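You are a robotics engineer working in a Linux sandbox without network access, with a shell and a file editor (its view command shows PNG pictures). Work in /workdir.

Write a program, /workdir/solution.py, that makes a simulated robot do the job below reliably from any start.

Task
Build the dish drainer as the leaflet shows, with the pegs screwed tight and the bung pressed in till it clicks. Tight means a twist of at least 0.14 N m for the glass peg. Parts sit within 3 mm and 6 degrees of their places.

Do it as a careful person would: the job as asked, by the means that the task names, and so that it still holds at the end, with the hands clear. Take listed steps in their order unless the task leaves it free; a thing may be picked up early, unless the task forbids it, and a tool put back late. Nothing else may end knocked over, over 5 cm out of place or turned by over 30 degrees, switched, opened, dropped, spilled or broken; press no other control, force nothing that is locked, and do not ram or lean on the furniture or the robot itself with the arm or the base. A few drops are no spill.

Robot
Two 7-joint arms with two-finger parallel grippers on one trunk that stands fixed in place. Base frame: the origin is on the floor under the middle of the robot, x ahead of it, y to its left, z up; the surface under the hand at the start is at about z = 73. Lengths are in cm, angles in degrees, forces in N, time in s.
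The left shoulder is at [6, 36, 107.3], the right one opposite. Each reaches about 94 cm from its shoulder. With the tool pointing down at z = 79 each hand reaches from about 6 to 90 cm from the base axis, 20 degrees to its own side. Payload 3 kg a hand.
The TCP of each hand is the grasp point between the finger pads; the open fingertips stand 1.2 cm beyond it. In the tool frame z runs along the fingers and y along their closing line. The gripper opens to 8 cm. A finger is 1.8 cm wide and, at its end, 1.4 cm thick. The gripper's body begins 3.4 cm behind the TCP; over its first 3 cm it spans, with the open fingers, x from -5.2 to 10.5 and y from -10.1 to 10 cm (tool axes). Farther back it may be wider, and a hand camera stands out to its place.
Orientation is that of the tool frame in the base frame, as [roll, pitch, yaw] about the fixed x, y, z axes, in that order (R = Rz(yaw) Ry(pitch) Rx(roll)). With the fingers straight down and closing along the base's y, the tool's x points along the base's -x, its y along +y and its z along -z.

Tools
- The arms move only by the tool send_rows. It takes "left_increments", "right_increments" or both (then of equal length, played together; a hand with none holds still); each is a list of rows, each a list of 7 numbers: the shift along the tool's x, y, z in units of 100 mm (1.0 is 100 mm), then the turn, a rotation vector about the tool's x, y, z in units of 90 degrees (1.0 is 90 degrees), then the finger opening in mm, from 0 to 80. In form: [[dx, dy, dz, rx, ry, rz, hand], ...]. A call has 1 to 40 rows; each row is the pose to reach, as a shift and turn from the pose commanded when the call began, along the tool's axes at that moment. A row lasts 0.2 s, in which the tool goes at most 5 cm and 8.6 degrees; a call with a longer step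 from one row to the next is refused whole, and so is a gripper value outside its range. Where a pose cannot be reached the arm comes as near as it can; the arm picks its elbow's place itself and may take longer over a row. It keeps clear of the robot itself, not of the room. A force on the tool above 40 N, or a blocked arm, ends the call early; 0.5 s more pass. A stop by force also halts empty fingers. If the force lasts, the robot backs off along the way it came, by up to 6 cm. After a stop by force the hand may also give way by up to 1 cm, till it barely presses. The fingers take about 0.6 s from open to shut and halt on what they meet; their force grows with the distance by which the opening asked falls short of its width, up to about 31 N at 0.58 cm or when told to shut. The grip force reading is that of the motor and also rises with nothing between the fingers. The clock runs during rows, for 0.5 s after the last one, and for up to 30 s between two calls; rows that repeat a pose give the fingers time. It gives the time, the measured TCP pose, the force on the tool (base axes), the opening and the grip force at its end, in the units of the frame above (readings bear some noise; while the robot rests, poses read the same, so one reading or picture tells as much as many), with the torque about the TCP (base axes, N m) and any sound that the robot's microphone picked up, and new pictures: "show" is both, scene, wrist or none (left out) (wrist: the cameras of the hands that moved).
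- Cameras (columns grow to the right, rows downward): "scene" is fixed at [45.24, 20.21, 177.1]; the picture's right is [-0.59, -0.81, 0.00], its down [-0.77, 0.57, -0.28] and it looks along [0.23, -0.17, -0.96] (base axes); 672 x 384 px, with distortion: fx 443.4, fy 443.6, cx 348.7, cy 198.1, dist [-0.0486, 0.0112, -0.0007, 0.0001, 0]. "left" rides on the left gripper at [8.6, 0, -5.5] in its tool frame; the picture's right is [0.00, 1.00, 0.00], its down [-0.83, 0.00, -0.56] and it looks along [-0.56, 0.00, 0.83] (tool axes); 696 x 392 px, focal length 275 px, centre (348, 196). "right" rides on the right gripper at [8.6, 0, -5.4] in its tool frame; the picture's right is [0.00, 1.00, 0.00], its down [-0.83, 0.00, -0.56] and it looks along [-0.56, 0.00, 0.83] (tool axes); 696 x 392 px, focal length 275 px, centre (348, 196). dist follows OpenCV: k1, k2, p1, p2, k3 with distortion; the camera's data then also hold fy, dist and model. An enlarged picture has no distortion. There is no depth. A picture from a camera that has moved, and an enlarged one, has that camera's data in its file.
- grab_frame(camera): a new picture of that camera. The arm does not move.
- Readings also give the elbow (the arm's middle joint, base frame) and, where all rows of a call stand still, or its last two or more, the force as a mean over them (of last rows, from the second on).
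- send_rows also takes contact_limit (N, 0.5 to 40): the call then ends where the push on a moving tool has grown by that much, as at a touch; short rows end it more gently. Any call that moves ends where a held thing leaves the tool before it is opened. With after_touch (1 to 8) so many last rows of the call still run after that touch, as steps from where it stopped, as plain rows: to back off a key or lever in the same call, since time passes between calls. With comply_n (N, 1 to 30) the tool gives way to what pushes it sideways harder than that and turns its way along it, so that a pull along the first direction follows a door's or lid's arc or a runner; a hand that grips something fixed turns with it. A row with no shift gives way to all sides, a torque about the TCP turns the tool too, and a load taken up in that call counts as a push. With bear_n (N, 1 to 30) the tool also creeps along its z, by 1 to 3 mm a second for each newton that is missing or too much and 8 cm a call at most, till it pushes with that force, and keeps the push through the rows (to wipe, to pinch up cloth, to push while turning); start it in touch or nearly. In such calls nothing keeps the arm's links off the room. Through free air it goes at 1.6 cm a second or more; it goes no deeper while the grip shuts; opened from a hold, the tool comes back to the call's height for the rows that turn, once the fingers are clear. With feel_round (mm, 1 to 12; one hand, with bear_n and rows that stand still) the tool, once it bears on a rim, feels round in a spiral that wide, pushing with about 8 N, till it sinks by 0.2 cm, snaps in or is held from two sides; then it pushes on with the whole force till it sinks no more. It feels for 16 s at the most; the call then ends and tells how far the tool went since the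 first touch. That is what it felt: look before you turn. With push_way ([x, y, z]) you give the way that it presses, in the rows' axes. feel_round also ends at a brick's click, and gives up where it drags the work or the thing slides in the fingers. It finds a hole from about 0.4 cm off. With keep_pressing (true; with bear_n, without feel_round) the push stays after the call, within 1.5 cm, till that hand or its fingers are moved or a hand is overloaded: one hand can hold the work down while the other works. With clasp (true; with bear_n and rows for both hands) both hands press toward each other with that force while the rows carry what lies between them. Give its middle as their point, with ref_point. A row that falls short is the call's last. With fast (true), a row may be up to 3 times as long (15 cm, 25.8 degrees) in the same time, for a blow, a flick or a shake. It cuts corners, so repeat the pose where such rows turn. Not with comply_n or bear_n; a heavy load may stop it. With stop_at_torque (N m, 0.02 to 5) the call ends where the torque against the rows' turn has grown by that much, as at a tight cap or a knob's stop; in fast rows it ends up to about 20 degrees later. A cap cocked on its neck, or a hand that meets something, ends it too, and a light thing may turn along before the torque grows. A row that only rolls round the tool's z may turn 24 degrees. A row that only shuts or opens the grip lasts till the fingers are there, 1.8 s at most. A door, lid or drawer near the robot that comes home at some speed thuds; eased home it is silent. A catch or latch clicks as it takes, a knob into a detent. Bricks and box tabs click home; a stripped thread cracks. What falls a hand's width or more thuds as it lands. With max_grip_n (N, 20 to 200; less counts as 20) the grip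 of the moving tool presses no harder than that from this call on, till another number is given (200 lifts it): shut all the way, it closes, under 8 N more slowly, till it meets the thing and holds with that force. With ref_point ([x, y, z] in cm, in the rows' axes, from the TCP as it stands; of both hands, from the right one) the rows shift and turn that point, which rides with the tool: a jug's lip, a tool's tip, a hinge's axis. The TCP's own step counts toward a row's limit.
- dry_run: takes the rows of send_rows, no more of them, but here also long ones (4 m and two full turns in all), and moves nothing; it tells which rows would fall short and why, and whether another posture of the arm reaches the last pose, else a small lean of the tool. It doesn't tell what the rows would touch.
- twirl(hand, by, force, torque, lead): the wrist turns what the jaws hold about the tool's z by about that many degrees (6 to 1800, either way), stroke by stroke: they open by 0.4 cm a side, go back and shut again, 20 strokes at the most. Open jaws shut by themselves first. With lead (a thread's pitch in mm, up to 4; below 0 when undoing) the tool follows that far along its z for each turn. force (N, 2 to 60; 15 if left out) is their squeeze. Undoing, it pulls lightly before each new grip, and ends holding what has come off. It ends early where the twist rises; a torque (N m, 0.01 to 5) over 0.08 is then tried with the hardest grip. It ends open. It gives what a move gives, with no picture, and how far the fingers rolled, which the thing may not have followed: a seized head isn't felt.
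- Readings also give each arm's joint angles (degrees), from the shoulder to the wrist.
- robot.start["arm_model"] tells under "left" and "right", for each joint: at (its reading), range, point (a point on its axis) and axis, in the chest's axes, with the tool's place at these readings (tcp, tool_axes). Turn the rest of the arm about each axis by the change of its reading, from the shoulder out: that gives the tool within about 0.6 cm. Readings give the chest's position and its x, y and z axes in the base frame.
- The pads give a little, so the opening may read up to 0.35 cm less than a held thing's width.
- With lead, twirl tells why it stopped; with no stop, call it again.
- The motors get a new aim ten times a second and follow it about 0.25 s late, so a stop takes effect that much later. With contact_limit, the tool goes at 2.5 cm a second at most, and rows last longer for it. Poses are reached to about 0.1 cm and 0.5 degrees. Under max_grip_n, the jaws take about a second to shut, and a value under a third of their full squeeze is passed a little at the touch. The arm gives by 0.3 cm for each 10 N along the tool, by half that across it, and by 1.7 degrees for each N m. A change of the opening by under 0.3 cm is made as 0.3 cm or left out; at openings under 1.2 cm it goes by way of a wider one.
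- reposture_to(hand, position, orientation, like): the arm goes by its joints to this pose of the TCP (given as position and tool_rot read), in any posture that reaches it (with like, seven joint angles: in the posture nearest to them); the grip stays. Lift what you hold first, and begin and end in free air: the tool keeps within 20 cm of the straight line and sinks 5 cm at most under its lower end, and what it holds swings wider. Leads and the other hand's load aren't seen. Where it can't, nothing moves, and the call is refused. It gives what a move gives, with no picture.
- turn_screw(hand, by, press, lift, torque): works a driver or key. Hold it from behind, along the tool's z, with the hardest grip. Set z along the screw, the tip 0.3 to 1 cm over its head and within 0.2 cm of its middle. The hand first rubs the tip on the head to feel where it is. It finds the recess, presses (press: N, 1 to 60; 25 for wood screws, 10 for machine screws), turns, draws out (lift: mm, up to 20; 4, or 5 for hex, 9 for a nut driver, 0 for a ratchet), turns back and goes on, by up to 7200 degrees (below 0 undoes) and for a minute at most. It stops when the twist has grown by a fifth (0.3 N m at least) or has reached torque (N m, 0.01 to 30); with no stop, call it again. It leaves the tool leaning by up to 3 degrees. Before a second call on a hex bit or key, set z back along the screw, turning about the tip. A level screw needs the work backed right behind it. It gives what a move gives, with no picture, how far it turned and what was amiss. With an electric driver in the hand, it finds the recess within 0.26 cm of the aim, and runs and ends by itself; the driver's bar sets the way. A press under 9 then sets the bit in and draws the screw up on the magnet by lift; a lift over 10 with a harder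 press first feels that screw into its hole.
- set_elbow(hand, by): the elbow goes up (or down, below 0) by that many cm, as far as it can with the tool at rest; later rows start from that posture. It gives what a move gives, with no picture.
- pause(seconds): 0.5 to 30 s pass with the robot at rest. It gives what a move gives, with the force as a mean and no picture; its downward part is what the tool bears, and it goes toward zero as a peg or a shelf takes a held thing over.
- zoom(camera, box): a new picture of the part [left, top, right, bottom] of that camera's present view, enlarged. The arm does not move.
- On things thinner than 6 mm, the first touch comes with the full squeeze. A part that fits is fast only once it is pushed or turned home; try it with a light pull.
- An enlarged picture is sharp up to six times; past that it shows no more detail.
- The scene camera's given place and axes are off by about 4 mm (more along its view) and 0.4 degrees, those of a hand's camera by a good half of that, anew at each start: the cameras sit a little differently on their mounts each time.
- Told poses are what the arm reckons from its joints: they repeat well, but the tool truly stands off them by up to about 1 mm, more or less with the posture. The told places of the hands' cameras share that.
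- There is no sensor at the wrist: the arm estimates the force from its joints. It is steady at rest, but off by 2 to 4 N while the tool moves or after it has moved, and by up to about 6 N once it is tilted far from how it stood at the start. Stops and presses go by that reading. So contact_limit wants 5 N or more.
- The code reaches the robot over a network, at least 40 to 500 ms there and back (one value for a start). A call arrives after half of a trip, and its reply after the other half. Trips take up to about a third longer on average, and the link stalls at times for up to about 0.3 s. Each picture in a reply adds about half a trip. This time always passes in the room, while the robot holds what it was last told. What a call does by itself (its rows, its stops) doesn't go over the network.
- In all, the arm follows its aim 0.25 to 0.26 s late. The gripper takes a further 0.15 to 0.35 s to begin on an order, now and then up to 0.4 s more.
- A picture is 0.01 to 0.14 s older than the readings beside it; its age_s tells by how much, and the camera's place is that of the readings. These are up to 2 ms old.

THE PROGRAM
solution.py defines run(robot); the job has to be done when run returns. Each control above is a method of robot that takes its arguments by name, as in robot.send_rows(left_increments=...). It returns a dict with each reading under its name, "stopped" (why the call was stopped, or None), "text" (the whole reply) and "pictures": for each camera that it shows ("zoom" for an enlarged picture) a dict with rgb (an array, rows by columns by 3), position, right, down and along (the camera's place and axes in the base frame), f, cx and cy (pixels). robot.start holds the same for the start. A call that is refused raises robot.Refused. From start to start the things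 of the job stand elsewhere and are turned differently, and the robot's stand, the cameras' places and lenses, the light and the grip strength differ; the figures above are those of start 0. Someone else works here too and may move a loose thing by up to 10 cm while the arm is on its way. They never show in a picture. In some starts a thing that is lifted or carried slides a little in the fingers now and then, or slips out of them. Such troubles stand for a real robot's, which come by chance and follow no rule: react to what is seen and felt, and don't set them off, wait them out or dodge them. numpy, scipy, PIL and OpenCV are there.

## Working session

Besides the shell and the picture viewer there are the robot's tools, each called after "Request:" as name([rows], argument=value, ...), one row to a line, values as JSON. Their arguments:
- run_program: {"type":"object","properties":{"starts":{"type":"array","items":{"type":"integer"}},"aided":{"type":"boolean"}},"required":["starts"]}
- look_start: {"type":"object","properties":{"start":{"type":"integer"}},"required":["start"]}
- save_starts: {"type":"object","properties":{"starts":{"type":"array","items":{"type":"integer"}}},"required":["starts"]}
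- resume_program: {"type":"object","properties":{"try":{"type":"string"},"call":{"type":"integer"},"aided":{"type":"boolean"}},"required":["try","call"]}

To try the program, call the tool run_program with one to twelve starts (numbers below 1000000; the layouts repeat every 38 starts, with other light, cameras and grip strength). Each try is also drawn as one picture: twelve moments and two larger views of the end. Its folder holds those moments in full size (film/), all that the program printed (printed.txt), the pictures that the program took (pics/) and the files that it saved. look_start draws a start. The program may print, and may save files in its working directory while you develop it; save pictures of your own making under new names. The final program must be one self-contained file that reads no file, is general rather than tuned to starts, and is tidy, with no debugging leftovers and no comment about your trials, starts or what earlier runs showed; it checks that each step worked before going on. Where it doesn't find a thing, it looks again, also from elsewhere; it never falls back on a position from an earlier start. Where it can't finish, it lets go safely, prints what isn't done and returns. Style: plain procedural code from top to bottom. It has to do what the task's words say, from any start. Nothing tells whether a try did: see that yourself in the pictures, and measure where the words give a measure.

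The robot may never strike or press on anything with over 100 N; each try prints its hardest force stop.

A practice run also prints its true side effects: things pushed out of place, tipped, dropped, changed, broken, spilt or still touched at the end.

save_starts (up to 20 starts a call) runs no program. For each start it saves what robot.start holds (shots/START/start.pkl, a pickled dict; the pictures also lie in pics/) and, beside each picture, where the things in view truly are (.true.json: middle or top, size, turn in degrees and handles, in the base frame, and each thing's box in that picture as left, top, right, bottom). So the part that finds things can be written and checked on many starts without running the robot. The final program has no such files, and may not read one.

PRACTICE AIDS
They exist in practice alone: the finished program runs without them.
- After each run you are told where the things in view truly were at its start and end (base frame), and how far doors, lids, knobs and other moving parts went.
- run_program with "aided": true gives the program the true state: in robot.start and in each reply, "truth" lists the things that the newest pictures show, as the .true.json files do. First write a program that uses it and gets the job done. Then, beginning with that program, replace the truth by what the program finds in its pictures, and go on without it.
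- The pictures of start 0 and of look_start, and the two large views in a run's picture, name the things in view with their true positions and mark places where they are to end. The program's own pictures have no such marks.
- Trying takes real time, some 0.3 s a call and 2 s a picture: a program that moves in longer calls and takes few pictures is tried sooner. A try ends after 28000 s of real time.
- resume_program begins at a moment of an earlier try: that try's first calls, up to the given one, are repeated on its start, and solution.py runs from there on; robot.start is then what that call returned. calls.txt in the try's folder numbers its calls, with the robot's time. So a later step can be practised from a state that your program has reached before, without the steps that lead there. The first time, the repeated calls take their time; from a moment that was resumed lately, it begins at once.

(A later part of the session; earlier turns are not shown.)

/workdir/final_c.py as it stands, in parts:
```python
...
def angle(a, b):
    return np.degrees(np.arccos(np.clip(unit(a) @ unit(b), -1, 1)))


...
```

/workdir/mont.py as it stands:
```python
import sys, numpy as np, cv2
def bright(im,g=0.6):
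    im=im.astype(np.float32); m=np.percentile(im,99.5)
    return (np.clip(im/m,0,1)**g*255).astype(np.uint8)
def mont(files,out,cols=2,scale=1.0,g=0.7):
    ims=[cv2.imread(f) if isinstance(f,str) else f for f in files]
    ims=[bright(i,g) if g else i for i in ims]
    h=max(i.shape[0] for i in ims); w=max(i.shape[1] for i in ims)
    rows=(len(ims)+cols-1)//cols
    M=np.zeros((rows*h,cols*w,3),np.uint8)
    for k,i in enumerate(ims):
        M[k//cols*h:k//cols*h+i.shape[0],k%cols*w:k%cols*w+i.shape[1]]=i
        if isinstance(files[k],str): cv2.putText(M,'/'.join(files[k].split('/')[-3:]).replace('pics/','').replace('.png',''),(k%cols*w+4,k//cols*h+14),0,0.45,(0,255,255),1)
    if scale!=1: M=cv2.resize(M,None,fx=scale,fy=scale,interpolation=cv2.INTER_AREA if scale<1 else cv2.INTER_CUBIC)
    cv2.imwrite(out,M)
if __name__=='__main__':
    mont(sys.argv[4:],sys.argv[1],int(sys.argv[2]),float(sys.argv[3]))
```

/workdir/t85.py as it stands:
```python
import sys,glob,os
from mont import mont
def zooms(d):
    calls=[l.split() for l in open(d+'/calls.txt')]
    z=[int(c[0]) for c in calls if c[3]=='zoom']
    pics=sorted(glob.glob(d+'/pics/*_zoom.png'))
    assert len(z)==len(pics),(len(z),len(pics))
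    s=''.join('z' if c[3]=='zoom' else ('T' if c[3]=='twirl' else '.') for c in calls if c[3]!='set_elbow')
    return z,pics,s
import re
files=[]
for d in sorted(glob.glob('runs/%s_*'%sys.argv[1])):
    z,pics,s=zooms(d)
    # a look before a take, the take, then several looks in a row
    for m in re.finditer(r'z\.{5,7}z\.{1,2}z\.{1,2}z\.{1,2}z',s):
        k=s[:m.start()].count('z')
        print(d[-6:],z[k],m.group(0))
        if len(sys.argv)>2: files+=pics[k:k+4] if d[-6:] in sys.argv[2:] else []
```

Request:
run_program(starts=[950003,950006,950008,950010,950012,950015,950017,950019,950022,950024,950027,950029])

```text
start 950003: the program ran to its end; ended at 1021 s after 352 calls; force stops 0; side effects: none; picture: runs/036_start950003/film.png
truly, at the start (base frame, cm): beech rail middle [67.5, -12.7, 75.0], turned 0.0 degrees; beech rail middle [67.5, -18.5, 75.0], turned 0.0 degrees; plate hoop middle [74.5, 42.9, 78.8], turned -90.0 degrees; plate hoop middle [74.5, 39.7, 78.8], turned -90.0 degrees; plate hoop middle [74.5, 36.5, 78.8], turned -90.0 degrees; plate hoop middle [74.5, 33.3, 78.8], turned -90.0 degrees; plate hoop middle [74.5, 30.1, 78.8], turned -90.0 degrees; cutlery holder middle [61.9, 41.6, 78.5], turned 1.0 degrees; cutlery divider middle [59.2, 31.3, 79.2], turned -90.0 degrees; glass peg middle [56.0, -25.0, 78.3], turned 90.0 degrees; glass peg middle [61.8, -25.0, 78.3], turned 90.0 degrees; glass peg middle [67.6, -25.0, 78.3], turned 90.0 degrees; glass peg middle [73.4, -25.0, 78.3], turned 90.0 degrees; drain bung middle [77.4, -23.6, 75.1], turned 1.0 degrees; bottle pump middle [55.0, 82.0, 79.6], turned 0.0 degrees; palm brush middle [63.0, 82.5, 77.4], turned 90.0 degrees
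truly, at the end (base frame, cm): beech rail middle [71.9, 12.6, 76.6], turned -90.0 degrees; beech rail middle [60.9, 12.7, 76.6], turned 90.0 degrees; plate hoop middle [66.4, 12.7, 80.6], turned -90.0 degrees; plate hoop middle [66.4, 9.4, 80.6], turned -90.0 degrees; plate hoop middle [66.4, 6.3, 80.6], turned -90.0 degrees; plate hoop middle [66.3, 15.9, 80.6], turned -90.0 degrees; plate hoop middle [66.3, 19.1, 80.6], turned -90.0 degrees; cutlery holder middle [69.1, -2.9, 79.1], turned 90.0 degrees; cutlery divider middle [69.1, -2.9, 80.2], turned -90.0 degrees; glass peg middle [71.9, 22.9, 81.9], turned 123.0 degrees; glass peg middle [60.9, 22.9, 81.9], turned 115.0 degrees; glass peg middle [60.9, 2.3, 81.9], turned 95.0 degrees; glass peg middle [71.9, 2.3, 81.9], turned 97.0 degrees; drain bung middle [60.6, -3.1, 75.9], turned -69.0 degrees; bottle pump middle [55.0, 82.0, 79.6], turned 0.0 degrees; palm brush middle [63.0, 82.5, 77.4], turned 90.0 degrees
The dish drainer is built.

start 950006: the program ran to its end; ended at 1109 s after 377 calls; force stops 0; side effects: none; picture: runs/036_start950006/film.png
truly, at the start (base frame, cm): beech rail middle [67.5, -17.7, 75.0], turned 0.0 degrees; beech rail middle [67.5, -23.5, 75.0], turned 0.0 degrees; plate hoop middle [74.5, 37.9, 78.8], turned -90.0 degrees; plate hoop middle [74.5, 34.7, 78.8], turned -90.0 degrees; plate hoop middle [74.5, 31.5, 78.8], turned -90.0 degrees; plate hoop middle [74.5, 28.3, 78.8], turned -90.0 degrees; plate hoop middle [74.5, 25.1, 78.8], turned -90.0 degrees; cutlery holder middle [55.1, 36.3, 78.5], turned 63.0 degrees; cutlery divider middle [59.2, 26.3, 79.2], turned -90.0 degrees; glass peg middle [56.0, -30.0, 78.3], turned 90.0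 degrees; glass peg middle [61.8, -30.0, 78.3], turned 90.0 degrees; glass peg middle [67.6, -30.0, 78.3], turned 90.0 degrees; glass peg middle [73.4, -30.0, 78.3], turned 90.0 degrees; drain bung middle [84.4, -22.6, 74.2], turned -94.0 degrees; drainer base middle [66.5, 3.5, 76.2], turned -90.0 degrees; grey parts board middle [67.5, 3.5, 74.8], turned -90.0 degrees
truly, at the end (base frame, cm): beech rail middle [72.2, 7.0, 76.6], turned 90.0 degrees; beech rail middle [61.2, 7.0, 76.6], turned 90.0 degrees; plate hoop middle [66.6, 3.9, 80.6], turned -90.0 degrees; plate hoop middle [66.6, 0.7, 80.6], turned -90.0 degrees; plate hoop middle [66.7, 7.1, 80.6], turned -90.0 degrees; plate hoop middle [66.7, 13.4, 80.6], turned -90.0 degrees; plate hoop middle [66.8, 10.2, 80.6], turned -91.0 degrees; cutlery holder middle [69.3, -8.5, 79.1], turned -91.0 degrees; cutlery divider middle [69.3, -8.5, 80.2], turned -91.0 degrees; glass peg middle [72.3, 17.3, 81.9], turned 127.0 degrees; glass peg middle [61.3, 17.4, 81.9], turned 116.0 degrees; glass peg middle [72.1, -3.3, 81.9], turned 92.0 degrees; glass peg middle [61.1, -3.2, 81.9], turned 96.0 degrees; drain bung middle [60.8, -8.6, 75.9], turned 99.0 degrees; palm brush middle [63.0, 77.5, 77.4], turned 90.0 degrees
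The dish drainer is built.

start 950008: the program ran to its end; ended at 1143 s after 386 calls; force stops 0; side effects: none; picture: runs/036_start950008/film.png
truly, at the start (base frame, cm): beech rail middle [67.5, -27.7, 75.0], turned 0.0 degrees; beech rail middle [57.6, -47.1, 74.1], turned -3.0 degrees; plate hoop middle [74.5, 27.9, 78.8], turned -90.0 degrees; plate hoop middle [74.5, 24.7, 78.8], turned -90.0 degrees; plate hoop middle [74.5, 21.5, 78.8], turned -90.0 degrees; plate hoop middle [74.5, 18.3, 78.8], turned -90.0 degrees; plate hoop middle [74.5, 15.1, 78.8], turned -90.0 degrees; cutlery holder middle [53.0, 26.7, 78.5], turned -156.0 degrees; cutlery divider middle [59.2, 16.3, 79.2], turned -90.0 degrees; glass peg middle [56.0, -40.0, 78.3], turned 90.0 degrees; glass peg middle [61.8, -40.0, 78.3], turned 90.0 degrees; glass peg middle [67.6, -40.0, 78.3], turned 90.0 degrees; glass peg middle [73.4, -40.0, 78.3], turned 90.0 degrees; drain bung middle [84.1, -46.6, 74.2], turned -144.0 degrees; drainer base middle [66.5, -6.5, 76.2], turned -90.0 degrees; grey parts board middle [67.5, -6.5, 74.8], turned -90.0 degrees
truly, at the end (base frame, cm): beech rail middle [71.3, -3.2, 76.6], turned 89.0 degrees; beech rail middle [60.3, -3.0, 76.6], turned -91.0 degrees; plate hoop middle [65.7, -9.4, 80.6], turned -91.0 degrees; plate hoop middle [65.7, -6.2, 80.6], turned -91.0 degrees; plate hoop middle [65.7, -3.1, 80.6], turned -91.0 degrees; plate hoop middle [65.8, 0.2, 80.6], turned -91.0 degrees; plate hoop middle [65.8, 3.3, 80.6], turned -90.0 degrees; cutlery holder middle [68.3, -18.5, 79.1], turned 89.0 degrees; cutlery divider middle [68.3, -18.5, 80.2], turned -91.0 degrees; glass peg middle [60.4, 7.3,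 81.9], turned 122.0 degrees; glass peg middle [60.1, -13.3, 81.9], turned 113.0 degrees; glass peg middle [71.1, -13.4, 81.9], turned 92.0 degrees; glass peg middle [71.4, 7.2, 81.9], turned 115.0 degrees; drain bung middle [59.8, -18.7, 75.9], turned 103.0 degrees
The dish drainer is built.

start 950010: the program ran to its end; ended at 968 s after 316 calls; force stops 0; side effects: none; picture: runs/036_start950010/film.png
truly, at the start (base frame, cm): beech rail middle [70.9, -23.2, 75.0], turned -177.0 degrees; beech rail middle [73.6, -29.2, 75.0], turned -173.0 degrees; plate hoop middle [74.5, 32.9, 78.8], turned -90.0 degrees; plate hoop middle [74.5, 29.7, 78.8], turned -90.0 degrees; plate hoop middle [74.5, 26.5, 78.8], turned -90.0 degrees; plate hoop middle [74.5, 23.3, 78.8], turned -90.0 degrees; plate hoop middle [74.5, 20.1, 78.8], turned -90.0 degrees; cutlery holder middle [55.4, 31.6, 78.5], turned -172.0 degrees; cutlery divider middle [59.2, 21.3, 79.2], turned -90.0 degrees; glass peg middle [56.0, -35.0, 78.3], turned 90.0 degrees; glass peg middle [61.8, -35.0, 78.3], turned 90.0 degrees; glass peg middle [67.6, -35.0, 78.3], turned 90.0 degrees; glass peg middle [73.4, -35.0, 78.3], turned 90.0 degrees; drain bung middle [79.3, -35.0, 75.2], turned 90.0 degrees; grey parts board middle [67.5, -1.5, 74.8], turned -90.0 degrees; drainer base middle [66.5, -1.5, 76.2], turned -90.0 degrees
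truly, at the end (base frame, cm): beech rail middle [71.7, 1.8, 76.6], turned -90.0 degrees; beech rail middle [60.7, 1.9, 76.6], turned -90.0 degrees; plate hoop middle [66.1, -4.5, 80.6], turned -91.0 degrees; plate hoop middle [66.2, -1.3, 80.6], turned -91.0 degrees; plate hoop middle [66.2, 1.9, 80.6], turned -91.0 degrees; plate hoop middle [66.2, 5.1, 80.6], turned -90.0 degrees; plate hoop middle [66.3, 8.3, 80.6], turned -91.0 degrees; cutlery holder middle [69.0, -13.7, 79.1], turned 90.0 degrees; cutlery divider middle [69.0, -13.7, 80.2], turned -90.0 degrees; glass peg middle [60.8, 12.2, 81.9], turned 121.0 degrees; glass peg middle [71.8, 12.1, 81.9], turned 127.0 degrees; glass peg middle [60.7, -8.4, 81.9], turned 92.0 degrees; glass peg middle [71.7, -8.5, 81.9], turned 103.0 degrees; drain bung middle [60.4, -13.8, 75.9], turned 22.0 degrees
The dish drainer is built.

start 950012: the program ran to its end; ended at 1129 s after 440 calls; force stops 0; side effects: none; picture: runs/036_start950012/film.png
truly, at the start (base frame, cm): beech rail middle [77.5, -12.7, 75.0], turned 0.0 degrees; beech rail middle [87.7, -18.6, 75.0], turned 2.0 degrees; plate hoop middle [84.5, 42.9, 78.8], turned -90.0 degrees; plate hoop middle [84.5, 39.7, 78.8], turned -90.0 degrees; plate hoop middle [84.5, 36.5, 78.8], turned -90.0 degrees; plate hoop middle [84.5, 33.3, 78.8], turned -90.0 degrees; plate hoop middle [84.5, 30.1, 78.8], turned -90.0 degrees; cutlery holder middle [71.3, 42.2, 78.5], turned -108.0 degrees; cutlery divider middle [69.2, 31.3, 79.2], turned -90.0 degrees; glass peg middle [66.0, -25.0, 78.3], turned 90.0 degrees; glass peg middle [71.8, -25.0, 78.3], turned 90.0 degrees; glass peg middle [77.6, -25.0, 78.3], turned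 90.0 degrees; glass peg middle [83.4, -25.0, 78.3], turned 90.0 degrees; drain bung middle [90.8, -29.1, 75.1], turned -104.0 degrees; bottle pump middle [65.1, 82.0, 79.6], turned 0.0 degrees; palm brush middle [73.0, 82.5, 77.4], turned 90.0 degrees
truly, at the end (base frame, cm): beech rail middle [77.1, 12.1, 76.6], turned -90.0 degrees; beech rail middle [66.1, 12.1, 76.6], turned 90.0 degrees; plate hoop middle [71.6, 18.5, 80.6], turned -90.0 degrees; plate hoop middle [71.6, 15.3, 80.6], turned -90.0 degrees; plate hoop middle [71.5, 5.7, 80.6], turned -90.0 degrees; plate hoop middle [71.6, 12.1, 80.6], turned -90.0 degrees; plate hoop middle [71.6, 8.9, 80.6], turned -90.0 degrees; cutlery holder middle [74.3, -3.4, 79.1], turned -90.0 degrees; cutlery divider middle [74.3, -3.3, 80.2], turned -90.0 degrees; glass peg middle [66.1, 22.4, 81.9], turned 117.0 degrees; glass peg middle [77.1, 22.4, 81.9], turned 124.0 degrees; glass peg middle [66.1, 1.8, 81.9], turned 103.0 degrees; glass peg middle [77.1, 1.8, 81.9], turned 105.0 degrees; drain bung middle [65.8, -3.6, 75.9], turned 40.0 degrees; bottle pump middle [65.1, 82.0, 79.6], turned 0.0 degrees; palm brush middle [73.0, 82.5, 77.4], turned 90.0 degrees
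The dish drainer is built.

start 950015: the program ran to its end; ended at 1205 s after 363 calls; force stops 0; side effects: none; picture: runs/036_start950015/film.png
truly, at the start (base frame, cm): beech rail middle [77.5, -27.7, 75.0], turned 0.0 degrees; beech rail middle [77.5, -33.5, 75.0], turned 0.0 degrees; plate hoop middle [84.5, 27.9, 78.8], turned -90.0 degrees; plate hoop middle [84.5, 24.7, 78.8], turned -90.0 degrees; plate hoop middle [84.5, 21.5, 78.8], turned -90.0 degrees; plate hoop middle [84.5, 18.3, 78.8], turned -90.0 degrees; plate hoop middle [84.5, 15.1, 78.8], turned -90.0 degrees; cutlery holder middle [61.1, 30.0, 78.3], turned -159.0 degrees; cutlery divider middle [69.2, 16.3, 79.2], turned -90.0 degrees; glass peg middle [66.0, -40.0, 78.3], turned 90.0 degrees; glass peg middle [71.8, -40.0, 78.3], turned 90.0 degrees; glass peg middle [77.6, -40.0, 78.3], turned 90.0 degrees; glass peg middle [83.4, -40.0, 78.3], turned 90.0 degrees; drain bung middle [78.0, -47.0, 74.2], turned 1.0 degrees; bottle pump middle [65.1, 67.0, 79.6], turned 0.0 degrees; palm brush middle [73.0, 67.5, 77.4], turned 90.0 degrees
truly, at the end (base frame, cm): beech rail middle [79.2, -3.0, 76.6], turned 90.0 degrees; beech rail middle [68.3, -3.0, 76.6], turned 90.0 degrees; plate hoop middle [73.7, -9.3, 80.6], turned -90.0 degrees; plate hoop middle [73.7, -6.2, 80.6], turned -90.0 degrees; plate hoop middle [73.8, -3.0, 80.6], turned -90.0 degrees; plate hoop middle [73.8, 0.2, 80.6], turned -90.0 degrees; plate hoop middle [73.8, 3.4, 80.6], turned -90.0 degrees; cutlery holder middle [76.5, -18.5, 79.1], turned -90.0 degrees; cutlery divider middle [76.4, -18.4, 80.2], turned -90.0 degrees; glass peg middle [68.2, 7.3, 81.9], turned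 129.0 degrees; glass peg middle [68.2, -13.3, 81.9], turned 94.0 degrees; glass peg middle [79.2, -13.3, 81.9], turned -13.0 degrees; glass peg middle [79.2, 7.3, 81.9], turned 133.0 degrees; drain bung middle [67.9, -18.7, 76.0], turned -71.0 degrees; bottle pump middle [65.1, 67.0, 79.6], turned 0.0 degrees; palm brush middle [73.0, 67.5, 77.4], turned 90.0 degrees
The dish drainer is built.

start 950017: the program ran to its end; ended at 1098 s after 385 calls; force stops 0; side effects: none; picture: runs/036_start950017/film.png
truly, at the start (base frame, cm): beech rail middle [73.8, -22.9, 75.0], turned 0.0 degrees; beech rail middle [72.5, -28.5, 75.0], turned 0.0 degrees; plate hoop middle [79.5, 32.9, 78.8], turned -90.0 degrees; plate hoop middle [79.5, 29.7, 78.8], turned -90.0 degrees; plate hoop middle [79.5, 26.5, 78.8], turned -90.0 degrees; plate hoop middle [79.5, 23.3, 78.8], turned -90.0 degrees; plate hoop middle [79.5, 20.1, 78.8], turned -90.0 degrees; cutlery holder middle [61.9, 30.2, 78.5], turned -135.0 degrees; cutlery divider middle [64.2, 21.3, 79.2], turned -90.0 degrees; glass peg middle [61.0, -35.0, 78.3], turned 90.0 degrees; glass peg middle [66.8, -35.0, 78.3], turned 90.0 degrees; glass peg middle [72.6, -35.0, 78.3], turned 90.0 degrees; glass peg middle [78.4, -35.0, 78.3], turned 90.0 degrees; drain bung middle [62.0, -43.4, 74.1], turned 56.0 degrees; grey parts board middle [72.5, -1.5, 74.8], turned -90.0 degrees; drainer base middle [71.5, -1.5, 76.2], turned -90.0 degrees
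truly, at the end (base frame, cm): beech rail middle [77.2, 2.6, 76.6], turned 89.0 degrees; beech rail middle [66.1, 2.8, 76.6], turned 89.0 degrees; plate hoop middle [71.5, -3.7, 80.6], turned -91.0 degrees; plate hoop middle [71.6, -0.5, 80.6], turned -91.0 degrees; plate hoop middle [71.6, 2.7, 80.6], turned -91.0 degrees; plate hoop middle [71.6, 5.9, 80.6], turned -91.0 degrees; plate hoop middle [71.7, 9.1, 80.6], turned -91.0 degrees; cutlery holder middle [74.3, -12.8, 79.1], turned -91.0 degrees; cutlery divider middle [74.3, -12.8, 80.2], turned -91.0 degrees; glass peg middle [77.2, 12.9, 81.9], turned 138.0 degrees; glass peg middle [66.2, 13.0, 81.9], turned 117.0 degrees; glass peg middle [77.0, -7.7, 81.9], turned 93.0 degrees; glass peg middle [66.0, -7.6, 81.9], turned 102.0 degrees; drain bung middle [65.7, -12.9, 75.9], turned -115.0 degrees; palm brush middle [68.0, 72.5, 77.4], turned 90.0 degrees
The dish drainer is built.

start 950019: the program ran to its end; ended at 1237 s after 402 calls; force stops 0; side effects: none; picture: runs/036_start950019/film.png
truly, at the start (base frame, cm): beech rail middle [77.5, -17.7, 75.0], turned 0.0 degrees; beech rail middle [77.5, -23.5, 75.0], turned 0.0 degrees; plate hoop middle [84.5, 37.9, 78.8], turned -90.0 degrees; plate hoop middle [84.5, 34.7, 78.8], turned -90.0 degrees; plate hoop middle [84.5, 31.5, 78.8], turned -90.0 degrees; plate hoop middle [84.5, 28.3, 78.8], turned -90.0 degrees; plate hoop middle [84.5, 25.1, 78.8], turned -90.0 degrees; cutlery holder middle [68.0, 40.0, 78.5], turned -85.0 degrees; cutlery divider middle [69.2, 26.3, 79.2], turned -90.0 degrees; glass peg middle [66.0, -30.0, 78.3], turned 90.0 degrees; glass peg middle [71.8, -30.0, 78.3], turned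 90.0 degrees; glass peg middle [77.6, -30.0, 78.3], turned 90.0 degrees; glass peg middle [83.4, -30.0, 78.3], turned 90.0 degrees; drain bung middle [93.2, -37.0, 74.2], turned 17.0 degrees; bottle pump middle [65.0, 77.0, 79.6], turned 0.0 degrees; drainer base middle [76.5, 3.5, 76.2], turned -90.0 degrees
truly, at the end (base frame, cm): beech rail middle [77.4, 7.2, 76.6], turned 90.0 degrees; beech rail middle [66.4, 7.2, 76.6], turned 90.0 degrees; plate hoop middle [71.9, 0.8, 80.6], turned -90.0 degrees; plate hoop middle [71.9, 4.0, 80.6], turned -90.0 degrees; plate hoop middle [71.9, 7.2, 80.6], turned -90.0 degrees; plate hoop middle [71.9, 10.4, 80.6], turned -90.0 degrees; plate hoop middle [71.9, 13.6, 80.6], turned -90.0 degrees; cutlery holder middle [74.7, -8.3, 79.1], turned 90.0 degrees; cutlery divider middle [74.8, -8.3, 80.2], turned 90.0 degrees; glass peg middle [77.4, 17.5, 81.9], turned 126.0 degrees; glass peg middle [66.4, -3.1, 81.9], turned 106.0 degrees; glass peg middle [77.4, -3.1, 81.9], turned 86.0 degrees; glass peg middle [66.4, 17.5, 81.9], turned 121.0 degrees; drain bung middle [66.1, -8.5, 75.9], turned 168.0 degrees; bottle pump middle [65.0, 77.0, 79.6], turned 0.0 degrees; palm brush middle [73.0, 77.5, 77.4], turned 90.0 degrees
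The dish drainer is built.

start 950022: the program ran to its end; ended at 1257 s after 390 calls; force stops 0; side effects: none; picture: runs/036_start950022/film.png
truly, at the start (base frame, cm): beech rail middle [62.9, -11.9, 75.0], turned -178.0 degrees; beech rail middle [73.1, -18.9, 75.0], turned -167.0 degrees; plate hoop middle [74.5, 42.9, 78.8], turned -90.0 degrees; plate hoop middle [74.5, 39.7, 78.8], turned -90.0 degrees; plate hoop middle [74.5, 36.5, 78.8], turned -90.0 degrees; plate hoop middle [74.5, 33.3, 78.8], turned -90.0 degrees; plate hoop middle [74.5, 30.1, 78.8], turned -90.0 degrees; cutlery holder middle [61.1, 40.8, 78.5], turned 44.0 degrees; cutlery divider middle [59.2, 31.3, 79.2], turned -90.0 degrees; glass peg middle [56.0, -25.0, 78.3], turned 90.0 degrees; glass peg middle [61.8, -25.0, 78.3], turned 90.0 degrees; glass peg middle [67.6, -25.0, 78.3], turned 90.0 degrees; glass peg middle [73.4, -25.0, 78.3], turned 90.0 degrees; drain bung middle [79.2, -31.2, 74.2], turned 5.0 degrees; drainer base middle [66.5, 8.5, 76.2], turned -90.0 degrees; grey parts board middle [67.5, 8.5, 74.8], turned -90.0 degrees
truly, at the end (base frame, cm): beech rail middle [71.9, 12.0, 76.6], turned 89.0 degrees; beech rail middle [60.9, 12.2, 76.6], turned -91.0 degrees; plate hoop middle [66.3, 12.2, 80.6], turned -91.0 degrees; plate hoop middle [66.3, 8.9, 80.6], turned -91.0 degrees; plate hoop middle [66.2, 5.7, 80.6], turned -91.0 degrees; plate hoop middle [66.5, 18.5, 80.6], turned -91.0 degrees; plate hoop middle [66.5, 15.3, 80.6], turned -91.0 degrees; cutlery holder middle [68.9, -3.4, 79.1], turned 89.0 degrees; cutlery divider middle [68.9, -3.4, 80.2], turned -91.0 degrees; glass peg middle [61.0, 22.5, 81.9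], turned 124.0 degrees; glass peg middle [72.0, 22.3, 81.9], turned 112.0 degrees; glass peg middle [71.7, 1.7, 81.9], turned 88.0 degrees; glass peg middle [60.7, 1.9, 81.9], turned 93.0 degrees; drain bung middle [60.3, -3.5, 75.9], turned -144.0 degrees
The dish drainer is built.

start 950024: the program ran to its end; ended at 1012 s after 320 calls; force stops 0; side effects: none; picture: runs/036_start950024/film.png
truly, at the start (base frame, cm): beech rail middle [67.5, -27.7, 75.0], turned 0.0 degrees; beech rail middle [67.5, -33.5, 75.0], turned 0.0 degrees; plate hoop middle [74.5, 27.9, 78.8], turned -90.0 degrees; plate hoop middle [74.5, 24.7, 78.8], turned -90.0 degrees; plate hoop middle [74.5, 21.5, 78.8], turned -90.0 degrees; plate hoop middle [74.5, 18.3, 78.8], turned -90.0 degrees; plate hoop middle [74.5, 15.1, 78.8], turned -90.0 degrees; cutlery holder middle [57.1, 25.2, 78.5], turned -173.0 degrees; cutlery divider middle [59.2, 16.3, 79.2], turned -90.0 degrees; glass peg middle [56.0, -40.0, 78.3], turned 90.0 degrees; glass peg middle [61.8, -40.0, 78.3], turned 90.0 degrees; glass peg middle [67.6, -40.0, 78.3], turned 90.0 degrees; glass peg middle [73.4, -40.0, 78.3], turned 90.0 degrees; drain bung middle [77.7, -43.5, 75.1], turned 9.0 degrees; grey parts board middle [67.5, -6.5, 74.8], turned -90.0 degrees; drainer base middle [66.5, -6.5, 76.2], turned -90.0 degrees
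truly, at the end (base frame, cm): beech rail middle [72.3, -2.9, 76.6], turned 87.0 degrees; beech rail middle [61.3, -2.3, 76.6], turned 87.0 degrees; plate hoop middle [66.4, -9.0, 80.6], turned -93.0 degrees; plate hoop middle [66.6, -5.8, 80.6], turned -93.0 degrees; plate hoop middle [66.7, -2.6, 80.6], turned -93.0 degrees; plate hoop middle [67.1, 3.8, 80.6], turned -93.0 degrees; plate hoop middle [66.9, 0.6, 80.6], turned -93.0 degrees; cutlery holder middle [68.7, -18.2, 79.1], turned 87.0 degrees; cutlery divider middle [68.7, -18.2, 80.2], turned -93.0 degrees; glass peg middle [61.8, 8.0, 81.9], turned 127.0 degrees; glass peg middle [60.7, -12.6, 81.9], turned 104.0 degrees; glass peg middle [71.7, -13.2, 81.9], turned -30.0 degrees; glass peg middle [72.8, 7.4, 81.9], turned 109.0 degrees; drain bung middle [60.1, -18.0, 75.9], turned -83.0 degrees
The dish drainer is built.

start 950027: the program ran to its end; ended at 1063 s after 366 calls; force stops 0; side effects: none; picture: runs/036_start950027/film.png
truly, at the start (base frame, cm): beech rail middle [67.5, -22.7, 75.0], turned 0.0 degrees; beech rail middle [67.5, -28.5, 75.0], turned 0.0 degrees; plate hoop middle [74.5, 32.9, 78.8], turned -90.0 degrees; plate hoop middle [74.5, 29.7, 78.8], turned -90.0 degrees; plate hoop middle [74.5, 26.5, 78.8], turned -90.0 degrees; plate hoop middle [74.5, 23.3, 78.8], turned -90.0 degrees; plate hoop middle [74.5, 20.1, 78.8], turned -90.0 degrees; cutlery holder middle [61.5, 30.4, 78.5], turned 37.0 degrees; cutlery divider middle [59.2, 21.3, 79.2], turned -90.0 degrees; glass peg middle [56.0, -35.0, 78.3], turned 90.0 degrees; glass peg middle [61.8, -35.0, 78.3], turned 90.0 degrees; glass peg middle [67.6, -35.0, 78.3], turned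 90.0 degrees; glass peg middle [73.4, -35.0, 78.3], turned 90.0 degrees; drain bung middle [78.3, -42.2, 74.2], turned 171.0 degrees; grey parts board middle [67.5, -1.5, 74.8], turned -90.0 degrees; drainer base middle [66.5, -1.5, 76.2], turned -90.0 degrees
truly, at the end (base frame, cm): beech rail middle [72.3, 2.0, 76.6], turned -91.0 degrees; beech rail middle [61.3, 2.1, 76.6], turned 89.0 degrees; plate hoop middle [66.7, -4.4, 80.6], turned -90.0 degrees; plate hoop middle [66.7, -1.2, 80.6], turned -90.0 degrees; plate hoop middle [66.7, 2.0, 80.6], turned -91.0 degrees; plate hoop middle [66.7, 5.2, 80.6], turned -90.0 degrees; plate hoop middle [66.8, 8.5, 80.6], turned -91.0 degrees; cutlery holder middle [69.4, -13.5, 79.1], turned -91.0 degrees; cutlery divider middle [69.3, -13.4, 80.2], turned -91.0 degrees; glass peg middle [72.3, 12.3, 81.9], turned 133.0 degrees; glass peg middle [61.3, 12.4, 81.9], turned 116.0 degrees; glass peg middle [72.2, -8.3, 81.9], turned 102.0 degrees; glass peg middle [61.2, -8.2, 81.9], turned -45.0 degrees; drain bung middle [60.8, -13.6, 75.9], turned 19.0 degrees; bottle pump middle [55.1, 72.0, 79.6], turned 0.0 degrees; palm brush middle [63.0, 72.5, 77.4], turned 90.0 degrees
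The dish drainer is built.

start 950029: the program ran to its end; ended at 1269 s after 393 calls; force stops 0; side effects: none; picture: runs/036_start950029/film.png
truly, at the start (base frame, cm): beech rail middle [67.9, -13.2, 75.0], turned -177.0 degrees; beech rail middle [79.4, -28.9, 75.0], turned -3.0 degrees; plate hoop middle [79.5, 42.9, 78.8], turned -90.0 degrees; plate hoop middle [79.5, 39.7, 78.8], turned -90.0 degrees; plate hoop middle [79.5, 36.5, 78.8], turned -90.0 degrees; plate hoop middle [79.5, 33.3, 78.8], turned -90.0 degrees; plate hoop middle [79.5, 30.1, 78.8], turned -90.0 degrees; cutlery holder middle [56.1, 40.3, 78.3], turned 32.0 degrees; cutlery divider middle [64.2, 31.3, 79.2], turned -90.0 degrees; glass peg middle [61.0, -25.0, 78.3], turned 90.0 degrees; glass peg middle [66.8, -25.0, 78.3], turned 90.0 degrees; glass peg middle [72.6, -25.0, 78.3], turned 90.0 degrees; glass peg middle [78.4, -25.0, 78.3], turned 90.0 degrees; drain bung middle [87.2, -17.5, 75.1], turned 29.0 degrees; drainer base middle [71.5, 8.5, 76.2], turned -90.0 degrees; grey parts board middle [72.5, 8.5, 74.8], turned -90.0 degrees
truly, at the end (base frame, cm): beech rail middle [77.0, 12.2, 76.6], turned -90.0 degrees; beech rail middle [66.0, 12.2, 76.6], turned 90.0 degrees; plate hoop middle [71.5, 12.3, 80.6], turned -90.0 degrees; plate hoop middle [71.4, 9.0, 80.6], turned -90.0 degrees; plate hoop middle [71.4, 5.9, 80.6], turned -90.0 degrees; plate hoop middle [71.5, 18.6, 80.6], turned -90.0 degrees; plate hoop middle [71.5, 15.5, 80.6], turned -90.0 degrees; cutlery holder middle [74.3, -3.3, 79.1], turned -90.0 degrees; cutlery divider middle [74.3, -3.3, 80.2], turned -90.0 degrees; glass peg middle [66.0, 1.9, 81.9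], turned 85.0 degrees; glass peg middle [77.0, 1.9, 81.9], turned 123.0 degrees; glass peg middle [77.0, 22.5, 81.9], turned 135.0 degrees; glass peg middle [66.0, 22.5, 81.9], turned 136.0 degrees; drain bung middle [65.6, -3.5, 75.9], turned 153.0 degrees; palm brush middle [68.0, 82.5, 77.4], turned 90.0 degrees
The dish drainer is built.
```

```bash
cd /workdir && cmp solution.py final_c.py && cmp solution.py runs/036_start950003/solution.py && echo "solution.py is the text that ran" && python3 - <<'E'
import glob
for d in sorted(glob.glob('runs/036_*')):
    L=[l.split() for l in open(d+'/calls.txt')]
    t=0;s=''
    for n,tt,_,name in (l[:4] for l in L):
        tt=float(tt); dt=tt-t; t=tt
        s+={'send_rows':'.' if dt<4.5 else ('o' if dt<12 else 'O'),'zoom':'z','set_elbow':'e','twirl':'T','pause':'P'}.get(name,'?')
    print(d[-6:],s)
E
python3 t85.py 036
```

```text
solution.py is the text that ran
950003 ..z..z.zzz.z.ze.z.z...zO...ze.zzz.z.z.z.z.zO...z.....z...o....z..z.....z.....z.....z...o.....z.e.z.....z..TT..z..z.....z........z....e.z...TT..ze...z.....z....o.TT..z..z.....z........z....e.z..TT..ze..z.....z......z.zoz.....z......z.zoz.....z......z.z.z.....z.......z.z.z.....z........z.z...z..z.e.zOz......z..o..z...z....oz.........z.z.....z...o..z.z.
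950006 ..z..z.zzz.z.z..z.z..zO..z.zzz.z.z.z.z.zO.z......z.z..zoz.z.zoz.....z..o....z.z....oz.....z....e.z....o....z..z.....z..TT..z..z.....z.......z....e.z..TT..ze..z.....z...TT..z..z.....z..TT..zo..z.....z......z.zoz.....z......z.zoz.....z.......z.zoz.....z.......z.z.z.....z......z.z..z.z.zOz....oe.z.......z.z.zO.z.....e.zeoz...z..o..z..e..o.e...z....oz.........z..z....e.z.o..z.z.
950008 ..z.z.zzz.z.z.z.z.zO.z.zzz.z.z.z.z.zO.z.....z....o....ze..z.....z.....z....e.e.e.z....e.z.....e.z...o.....ze.z....e.z..TT..z.z....oz..TT..z.z.....z..TT..z.z.....z..TT..zo..z.....z.......z.zoz.....z......z.zoz.....z.......z.z.z.....z......z.z.z.....z..o.....z.z..z.z.zO.z....o.z....e...z.z.zO.z....e.e.zoz..z...o..z..e..o.e..z....ozo.ze.ze.z.z......z....oz........ze.z.....z..o.o..z.e.z.
950010 ..z..z.zzz.z.z.z.z.zO.z.zzz.z.ze.z.z.zO.z.....z...o...z.z.....z....o....ze.z.....z..o.TT..ze..z.....z......z....e.z...o.TT..ze..z.....z...TT..z.z.....z..TT..zo..z.....z......z.zoz.....z......z.zoz.....z......z.z.z.....z........z.z.z.....z......z.z.......z..z.z.ze.z.....z..o..z..z....oz.........z...z.....z..o..z..z.
950012 ..z..z.zzz.z.z.z.z...ze....ze.zzze.z.ze.z.z.zO.....z..z.....z.z..zo.z.z.zoe.z....eoz.......e..z....e.z...o...z.e..z.....z......z....oz.z.z..o....z....z.....z..TT..z..z.....z........z.....z..TT..ze....z.....z..TT..z..z.....z........z....e.z...TT..ze..z.....z........z.zoz.....z......z.z.........z.z.....z......z.z.z.....z.......z.z.z.....z......z.z..z..z.e.e.e.ze..z.....e.e.zeoz..z..o..ze.z.ze.z.z...o.....z....oz........z.z.....z...o..z.z.
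950015 ..z.z.zzz.z.ze.z.z.zO.ze.zzz.z.z.ze.z.zO......zoz....ozoz.z..o....z.z.....z.....z.....z...o...ze.z.....z..TT..z.z.....z......z.....z..TT..z..z.....z....TT..z.z....oz.z......z.z.zo.z.....z...TT..zo..z.....z......z.zoz.....z........z.zoz.....z......z.z.z.....z........z.z.z.....z........z.z..z.z.zOe.z....e...z..o..zo.z.....z......z....oz.........z.z.....z.o..z..z.
950017 ..z..z.zzz.z.ze.z.z.zO.z.zzz.z.z.z.z.zO.z.....z...o.....z.z.....z.....z.....z...o.....ze.z.....z..TT..z.z.....z.......z....e.z...TT..ze...z.....z...TT..z.z.....z..TT..zo..z.....z......z.zoz.....z.......z.z.z.....z......z.z.z.....z......z.z.z.....z.......z.z..z.z.zO.z....oz.......z.z.zO..z....eo....z..o..z....z....e.z......z......z.z.zo.e.z.z.ze..z.....z..........z.z.....z.o..z.e.ze.
950019 ..z..z.zzz.z.z.z.z..zO..ze.zzze.z.ze.z.z.zO.....z..z.....z....e...z.....z....o....z..z.....z....e.z.....z.o...z.z.....z..TT..z.z.....z.......z.....z..TT..ze...z.....z....TT..z.z.....z.......z....e.z..TT..ze..z.....z......z.zoz.....z......z.zoz.....z.......z.z.z.....z........z.z.z.....z......z.z..z..z.zO.e.z....oz.......z.z.ze...z.....e.zeoz...z..oo.o..z...o.e..e.z....eo.z........z..z....o.z.o..z..z.
950022 ..z..z.zzz.z.ze.z.z...zO..z.zzz.z.z.z.z.zOz....e.z.o...ze...z.....z..o....z..z.....z....TT..z..z.....z........z....e.z...TTTT..z.z....T....z.....z..TT..z..z.....z........z....e.z..TT..ze..z.....z......z.zoz.....z......z.z.z.....z......z.z.z.....z......z.z.z.....z......z.z...z..z.e.e.e.ze......z....o.z........z.z.zO.z....e.e.e.zeoz....z.....z...e..o.e..e..z....eoz........z.z.....z.o..z.z.
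950024 ..z.z.zzz.z.z.z.z.zO.z.zzz.z.ze.z.z.zO.z.....z....o.....ze.z.....z.......z....e.z..o....ze..z.....z...TT..z.z....oz....TT..z.z.....z....o.TT..z.z.z.....z..o.TT..zo..z.....z......z.zoz.....z......z.zoz.....z........z.z.z.....z.......z.z.z.....z......z.z.......z..z.z.ze.z.....z..o..z..z....oz.........z...z.....z.o..z..z.
950027 ..z..z.zzz.z.ze.z.z.zO.z.zzz.z.ze.z.z.zO.z.....z.z.zo.z.z.zoz....e.z....o....z.z....e.z.....z.....z..o....z.z.....z....o.TT..z.z.....z.......z....e.z...TT..ze...z.....z....TT..z.z.....z...TT..zo..z.....z......z.zoz.....z......z.zoz.....z......z.zoz.....z......z.z.z.....z.......z.z..z.z.ze..e.e.z....e..............z.....z...o...z....oz..........z...z.....z.o..z..z.
950029 ..z..z.zzz.z.z.z.z...zO...z.zzz.z.z.z.z.zO....e.zo.z....oz....e....z....e.z..o....z...z....oz....e.z.....z..o.....z..z.....z........z....e.z..TT..zo.z.....z........z.....z...TT..ze..z.....z...TT..z..z.....z........z....e.z..TT..ze..z.....z......z.zoz.....z......z.zoz.....z......z.z.z.....z........z.z.z.....z......z.z..z.z..e.e.ze..z.....e.e.z...o..z...o.e...z....oz........z..z.....z.o..z.z.
950006 43 z......z.z..z.z
950006 269 z......z.z..z.z
950006 295 z.......z.z.z..z
950008 277 z.......z.z.z..z
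950008 325 z.....z..z.z.z
950010 247 z.......z..z.z.z
950012 55 z.....z.z..z..z
950012 338 z......z.z..z..z
950012 381 z.....z.z.z.z
950015 167 z......z.z.z..z
950017 247 z.......z.z..z.z
950019 286 z......z.z..z..z
950024 252 z.......z..z.z.z
950027 42 z.....z.z.z..z
950027 271 z.......z.z..z.z
950029 309 z......z.z..z.z
```

```bash
cd /workdir && python3 - <<'E'
import numpy as np
# true end places as reported: rails(2), hoops(5), holder, divider, pegs(4), bung
R={
950003:"71.9 12.6 60.9 12.7|66.4 12.7 66.4 9.4 66.4 6.3 66.3 15.9 66.3 19.1|69.1 -2.9|69.1 -2.9|71.9 22.9 60.9 22.9 60.9 2.3 71.9 2.3|60.6 -3.1",
950006:"72.2 7.0 61.2 7.0|66.6 3.9 66.6 0.7 66.7 7.1 66.7 13.4 66.8 10.2|69.3 -8.5|69.3 -8.5|72.3 17.3 61.3 17.4 72.1 -3.3 61.1 -3.2|60.8 -8.6",
950008:"71.3 -3.2 60.3 -3.0|65.7 -9.4 65.7 -6.2 65.7 -3.1 65.8 0.2 65.8 3.3|68.3 -18.5|68.3 -18.5|60.4 7.3 60.1 -13.3 71.1 -13.4 71.4 7.2|59.8 -18.7",
950010:"71.7 1.8 60.7 1.9|66.1 -4.5 66.2 -1.3 66.2 1.9 66.2 5.1 66.3 8.3|69.0 -13.7|69.0 -13.7|60.8 12.2 71.8 12.1 60.7 -8.4 71.7 -8.5|60.4 -13.8",
950012:"77.1 12.1 66.1 12.1|71.6 18.5 71.6 15.3 71.5 5.7 71.6 12.1 71.6 8.9|74.3 -3.4|74.3 -3.3|66.1 22.4 77.1 22.4 66.1 1.8 77.1 1.8|65.8 -3.6",
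950015:"79.2 -3.0 68.3 -3.0|73.7 -9.3 73.7 -6.2 73.8 -3.0 73.8 0.2 73.8 3.4|76.5 -18.5|76.4 -18.4|68.2 7.3 68.2 -13.3 79.2 -13.3 79.2 7.3|67.9 -18.7",
950017:"77.2 2.6 66.1 2.8|71.5 -3.7 71.6 -0.5 71.6 2.7 71.6 5.9 71.7 9.1|74.3 -12.8|74.3 -12.8|77.2 12.9 66.2 13.0 77.0 -7.7 66.0 -7.6|65.7 -12.9",
950019:"77.4 7.2 66.4 7.2|71.9 0.8 71.9 4.0 71.9 7.2 71.9 10.4 71.9 13.6|74.7 -8.3|74.8 -8.3|77.4 17.5 66.4 -3.1 77.4 -3.1 66.4 17.5|66.1 -8.5",
950022:"71.9 12.0 60.9 12.2|66.3 12.2 66.3 8.9 66.2 5.7 66.5 18.5 66.5 15.3|68.9 -3.4|68.9 -3.4|61.0 22.5 72.0 22.3 71.7 1.7 60.7 1.9|60.3 -3.5",
950024:"72.3 -2.9 61.3 -2.3|66.4 -9.0 66.6 -5.8 66.7 -2.6 67.1 3.8 66.9 0.6|68.7 -18.2|68.7 -18.2|61.8 8.0 60.7 -12.6 71.7 -13.2 72.8 7.4|60.1 -18.0",
950027:"72.3 2.0 61.3 2.1|66.7 -4.4 66.7 -1.2 66.7 2.0 66.7 5.2 66.8 8.5|69.4 -13.5|69.3 -13.4|72.3 12.3 61.3 12.4 72.2 -8.3 61.2 -8.2|60.8 -13.6",
950029:"77.0 12.2 66.0 12.2|71.5 12.3 71.4 9.0 71.4 5.9 71.5 18.6 71.5 15.5|74.3 -3.3|74.3 -3.3|66.0 1.9 77.0 1.9 77.0 22.5 66.0 22.5|65.6 -3.5"}
start={950003:(66.5,8.5),950006:(66.5,3.5),950008:(66.5,-6.5),950010:(66.5,-1.5),950012:(76.5,8.5),950015:(76.5,-6.5),950017:(71.5,-1.5),950019:(76.5,3.5),950022:(66.5,8.5),950024:(66.5,-6.5),950027:(66.5,-1.5),950029:(71.5,8.5)}
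W=[[(5.5,3.5),(-5.5,3.5)],[(0,3.5+y) for y in(-6.4,-3.2,0,3.2,6.4)],[(2.82,-11.98)],[(2.82,-11.98)],[(x,y) for x in(5.5,-5.5) for y in(-6.8,13.8)],[(-5.8,-12.2)]]
c=lambda a:np.array(a,float).reshape(-1,2)@[1,1j]
for s,t in R.items():
    G=[c(g.split()) for g in t.split('|')]; w=[c(x) for x in W]
    p=G[4]; q=np.array([w[4][np.argmin(abs(w[4]-w[4].mean()-(z-p.mean())))] for z in p])
    r=np.sum((p-p.mean())*np.conj(q-q.mean())); r/=abs(r); o=p.mean()-r*q.mean()
    print(s,'worst mm rail,hoop,holder,divider,peg,bung:',[round(10*max(min(abs((z-o)/r-x)) for z in g),1) for g,x in zip(G,w)],'base moved %.2f cm, %.1f deg'%(abs(o-complex(*start[s])),np.degrees(np.angle(r))))
E
```

```text
950003 worst mm rail,hoop,holder,divider,peg,bung: [np.float64(1.0), np.float64(1.4), np.float64(1.2), np.float64(1.2), np.float64(0.0), np.float64(0.0)] base moved 0.61 cm, 0.0 deg
950006 worst mm rail,hoop,holder,divider,peg,bung: [np.float64(1.0), np.float64(0.9), np.float64(0.8), np.float64(0.8), np.float64(0.0), np.float64(0.5)] base moved 0.17 cm, -0.5 deg
950008 worst mm rail,hoop,holder,divider,peg,bung: [np.float64(0.9), np.float64(0.7), np.float64(0.9), np.float64(0.9), np.float64(0.3), np.float64(0.7)] base moved 0.80 cm, -0.8 deg
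950010 worst mm rail,hoop,holder,divider,peg,bung: [np.float64(0.5), np.float64(1.2), np.float64(0.6), np.float64(0.6), np.float64(0.2), np.float64(0.4)] base moved 0.31 cm, -0.3 deg
950012 worst mm rail,hoop,holder,divider,peg,bung: [np.float64(0.0), np.float64(1.0), np.float64(1.2), np.float64(1.4), np.float64(0.0), np.float64(0.0)] base moved 4.90 cm, 0.0 deg
950015 worst mm rail,hoop,holder,divider,peg,bung: [np.float64(1.0), np.float64(1.0), np.float64(0.3), np.float64(1.4), np.float64(0.0), np.float64(0.0)] base moved 2.80 cm, 0.0 deg
950017 worst mm rail,hoop,holder,divider,peg,bung: [np.float64(1.0), np.float64(0.6), np.float64(0.6), np.float64(0.6), np.float64(0.0), np.float64(1.1)] base moved 0.65 cm, -0.5 deg
950019 worst mm rail,hoop,holder,divider,peg,bung: [np.float64(0.0), np.float64(0.0), np.float64(0.3), np.float64(0.8), np.float64(0.0), np.float64(0.0)] base moved 4.60 cm, 0.0 deg
950022 worst mm rail,hoop,holder,divider,peg,bung: [np.float64(0.5), np.float64(1.1), np.float64(0.4), np.float64(0.4), np.float64(0.2), np.float64(0.1)] base moved 0.23 cm, -0.9 deg
950024 worst mm rail,hoop,holder,divider,peg,bung: [np.float64(0.6), np.float64(0.5), np.float64(0.4), np.float64(0.4), np.float64(0.2), np.float64(0.4)] base moved 0.41 cm, -3.1 deg
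950027 worst mm rail,hoop,holder,divider,peg,bung: [np.float64(0.5), np.float64(0.8), np.float64(1.0), np.float64(1.9), np.float64(0.2), np.float64(0.6)] base moved 0.24 cm, -0.3 deg
950029 worst mm rail,hoop,holder,divider,peg,bung: [np.float64(0.0), np.float64(1.4), np.float64(0.3), np.float64(0.3), np.float64(0.0), np.float64(1.0)] base moved 0.20 cm, 0.0 deg
```

View /workdir/runs/036_start950012/film.png

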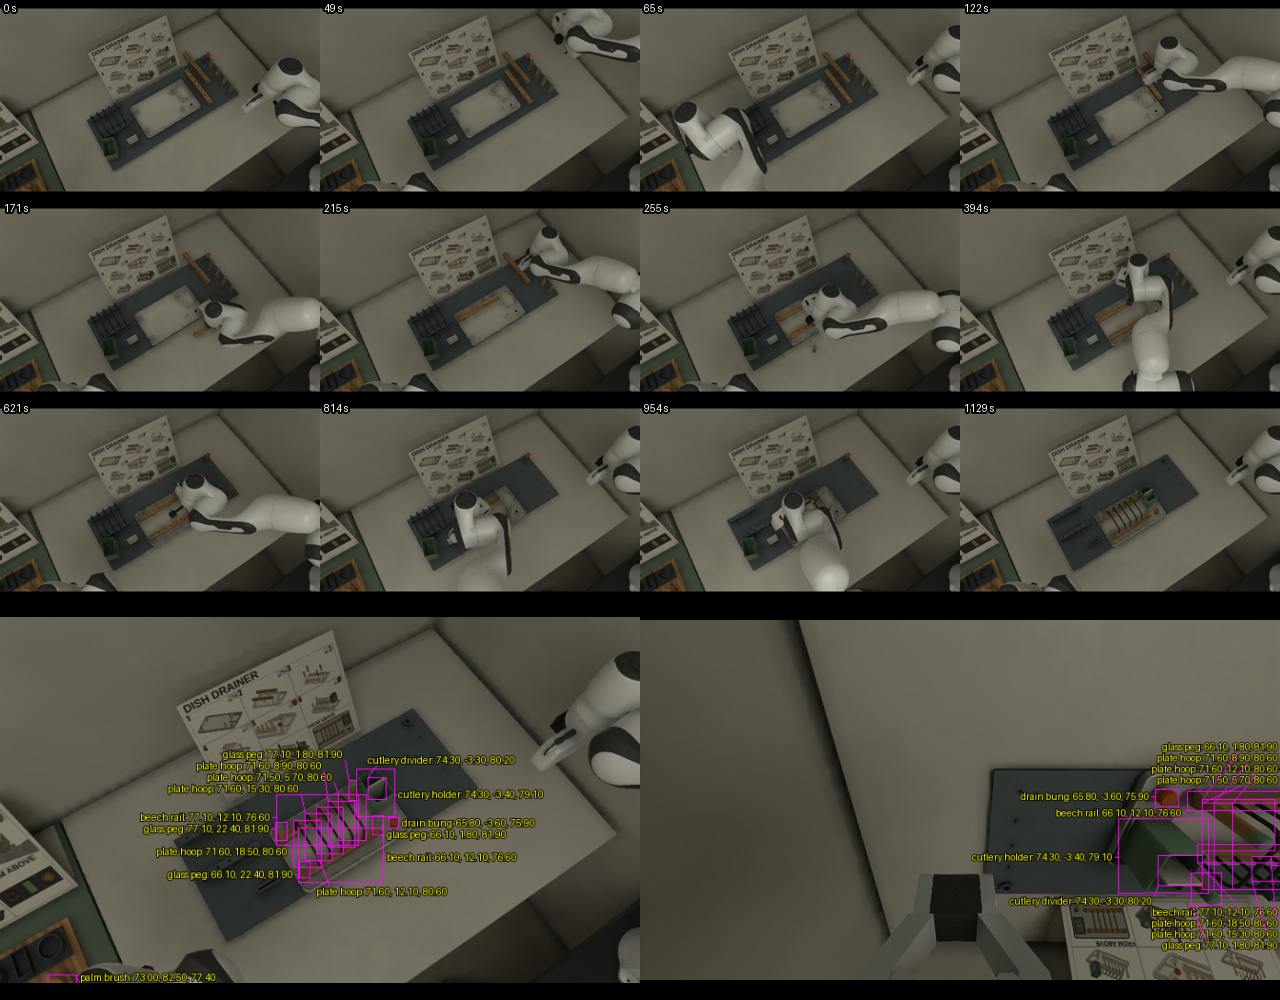

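```bash
cd /workdir && cat > t87.py <<'E'
import glob,re
from mont import mont
def data(s):
    d='runs/036_start'+s
    calls=[l.split() for l in open(d+'/calls.txt')]
    return [int(c[0]) for c in calls if c[3]=='zoom'],sorted(glob.glob(d+'/pics/*_zoom.png'))
z,_=data('950017'); print([c for c in z if c>310])
files=[]
for s,call in (('950006',43),('950008',325),('950012',55),('950015',167),('950027',42)):
    z,pics=data(s); k=z.index(call); files+=pics[k:k+4]
z,pics=data('950017'); k=[i for i,c in enumerate(z) if c>=322][0]; files+=pics[k:k+4]
mont(files,'v/a.png',4,0.5)
E
python3 t87.py; grep twirl runs/036_start950022/calls.txt | tr '\n' ';'
```

```text
[311, 318, 325, 332, 334, 336, 341, 343, 345, 349, 355, 366, 368, 374, 379, 383]
89 236.6 s twirl;90 283.3 s twirl;122 391.4 s twirl;123 461.9 s twirl;124 523.0 s twirl;125 588.1 s twirl;135 609.3 s twirl;149 692.2 s twirl;150 739.4 s twirl;181 845.0 s twirl;182 890.9 s twirl;
```

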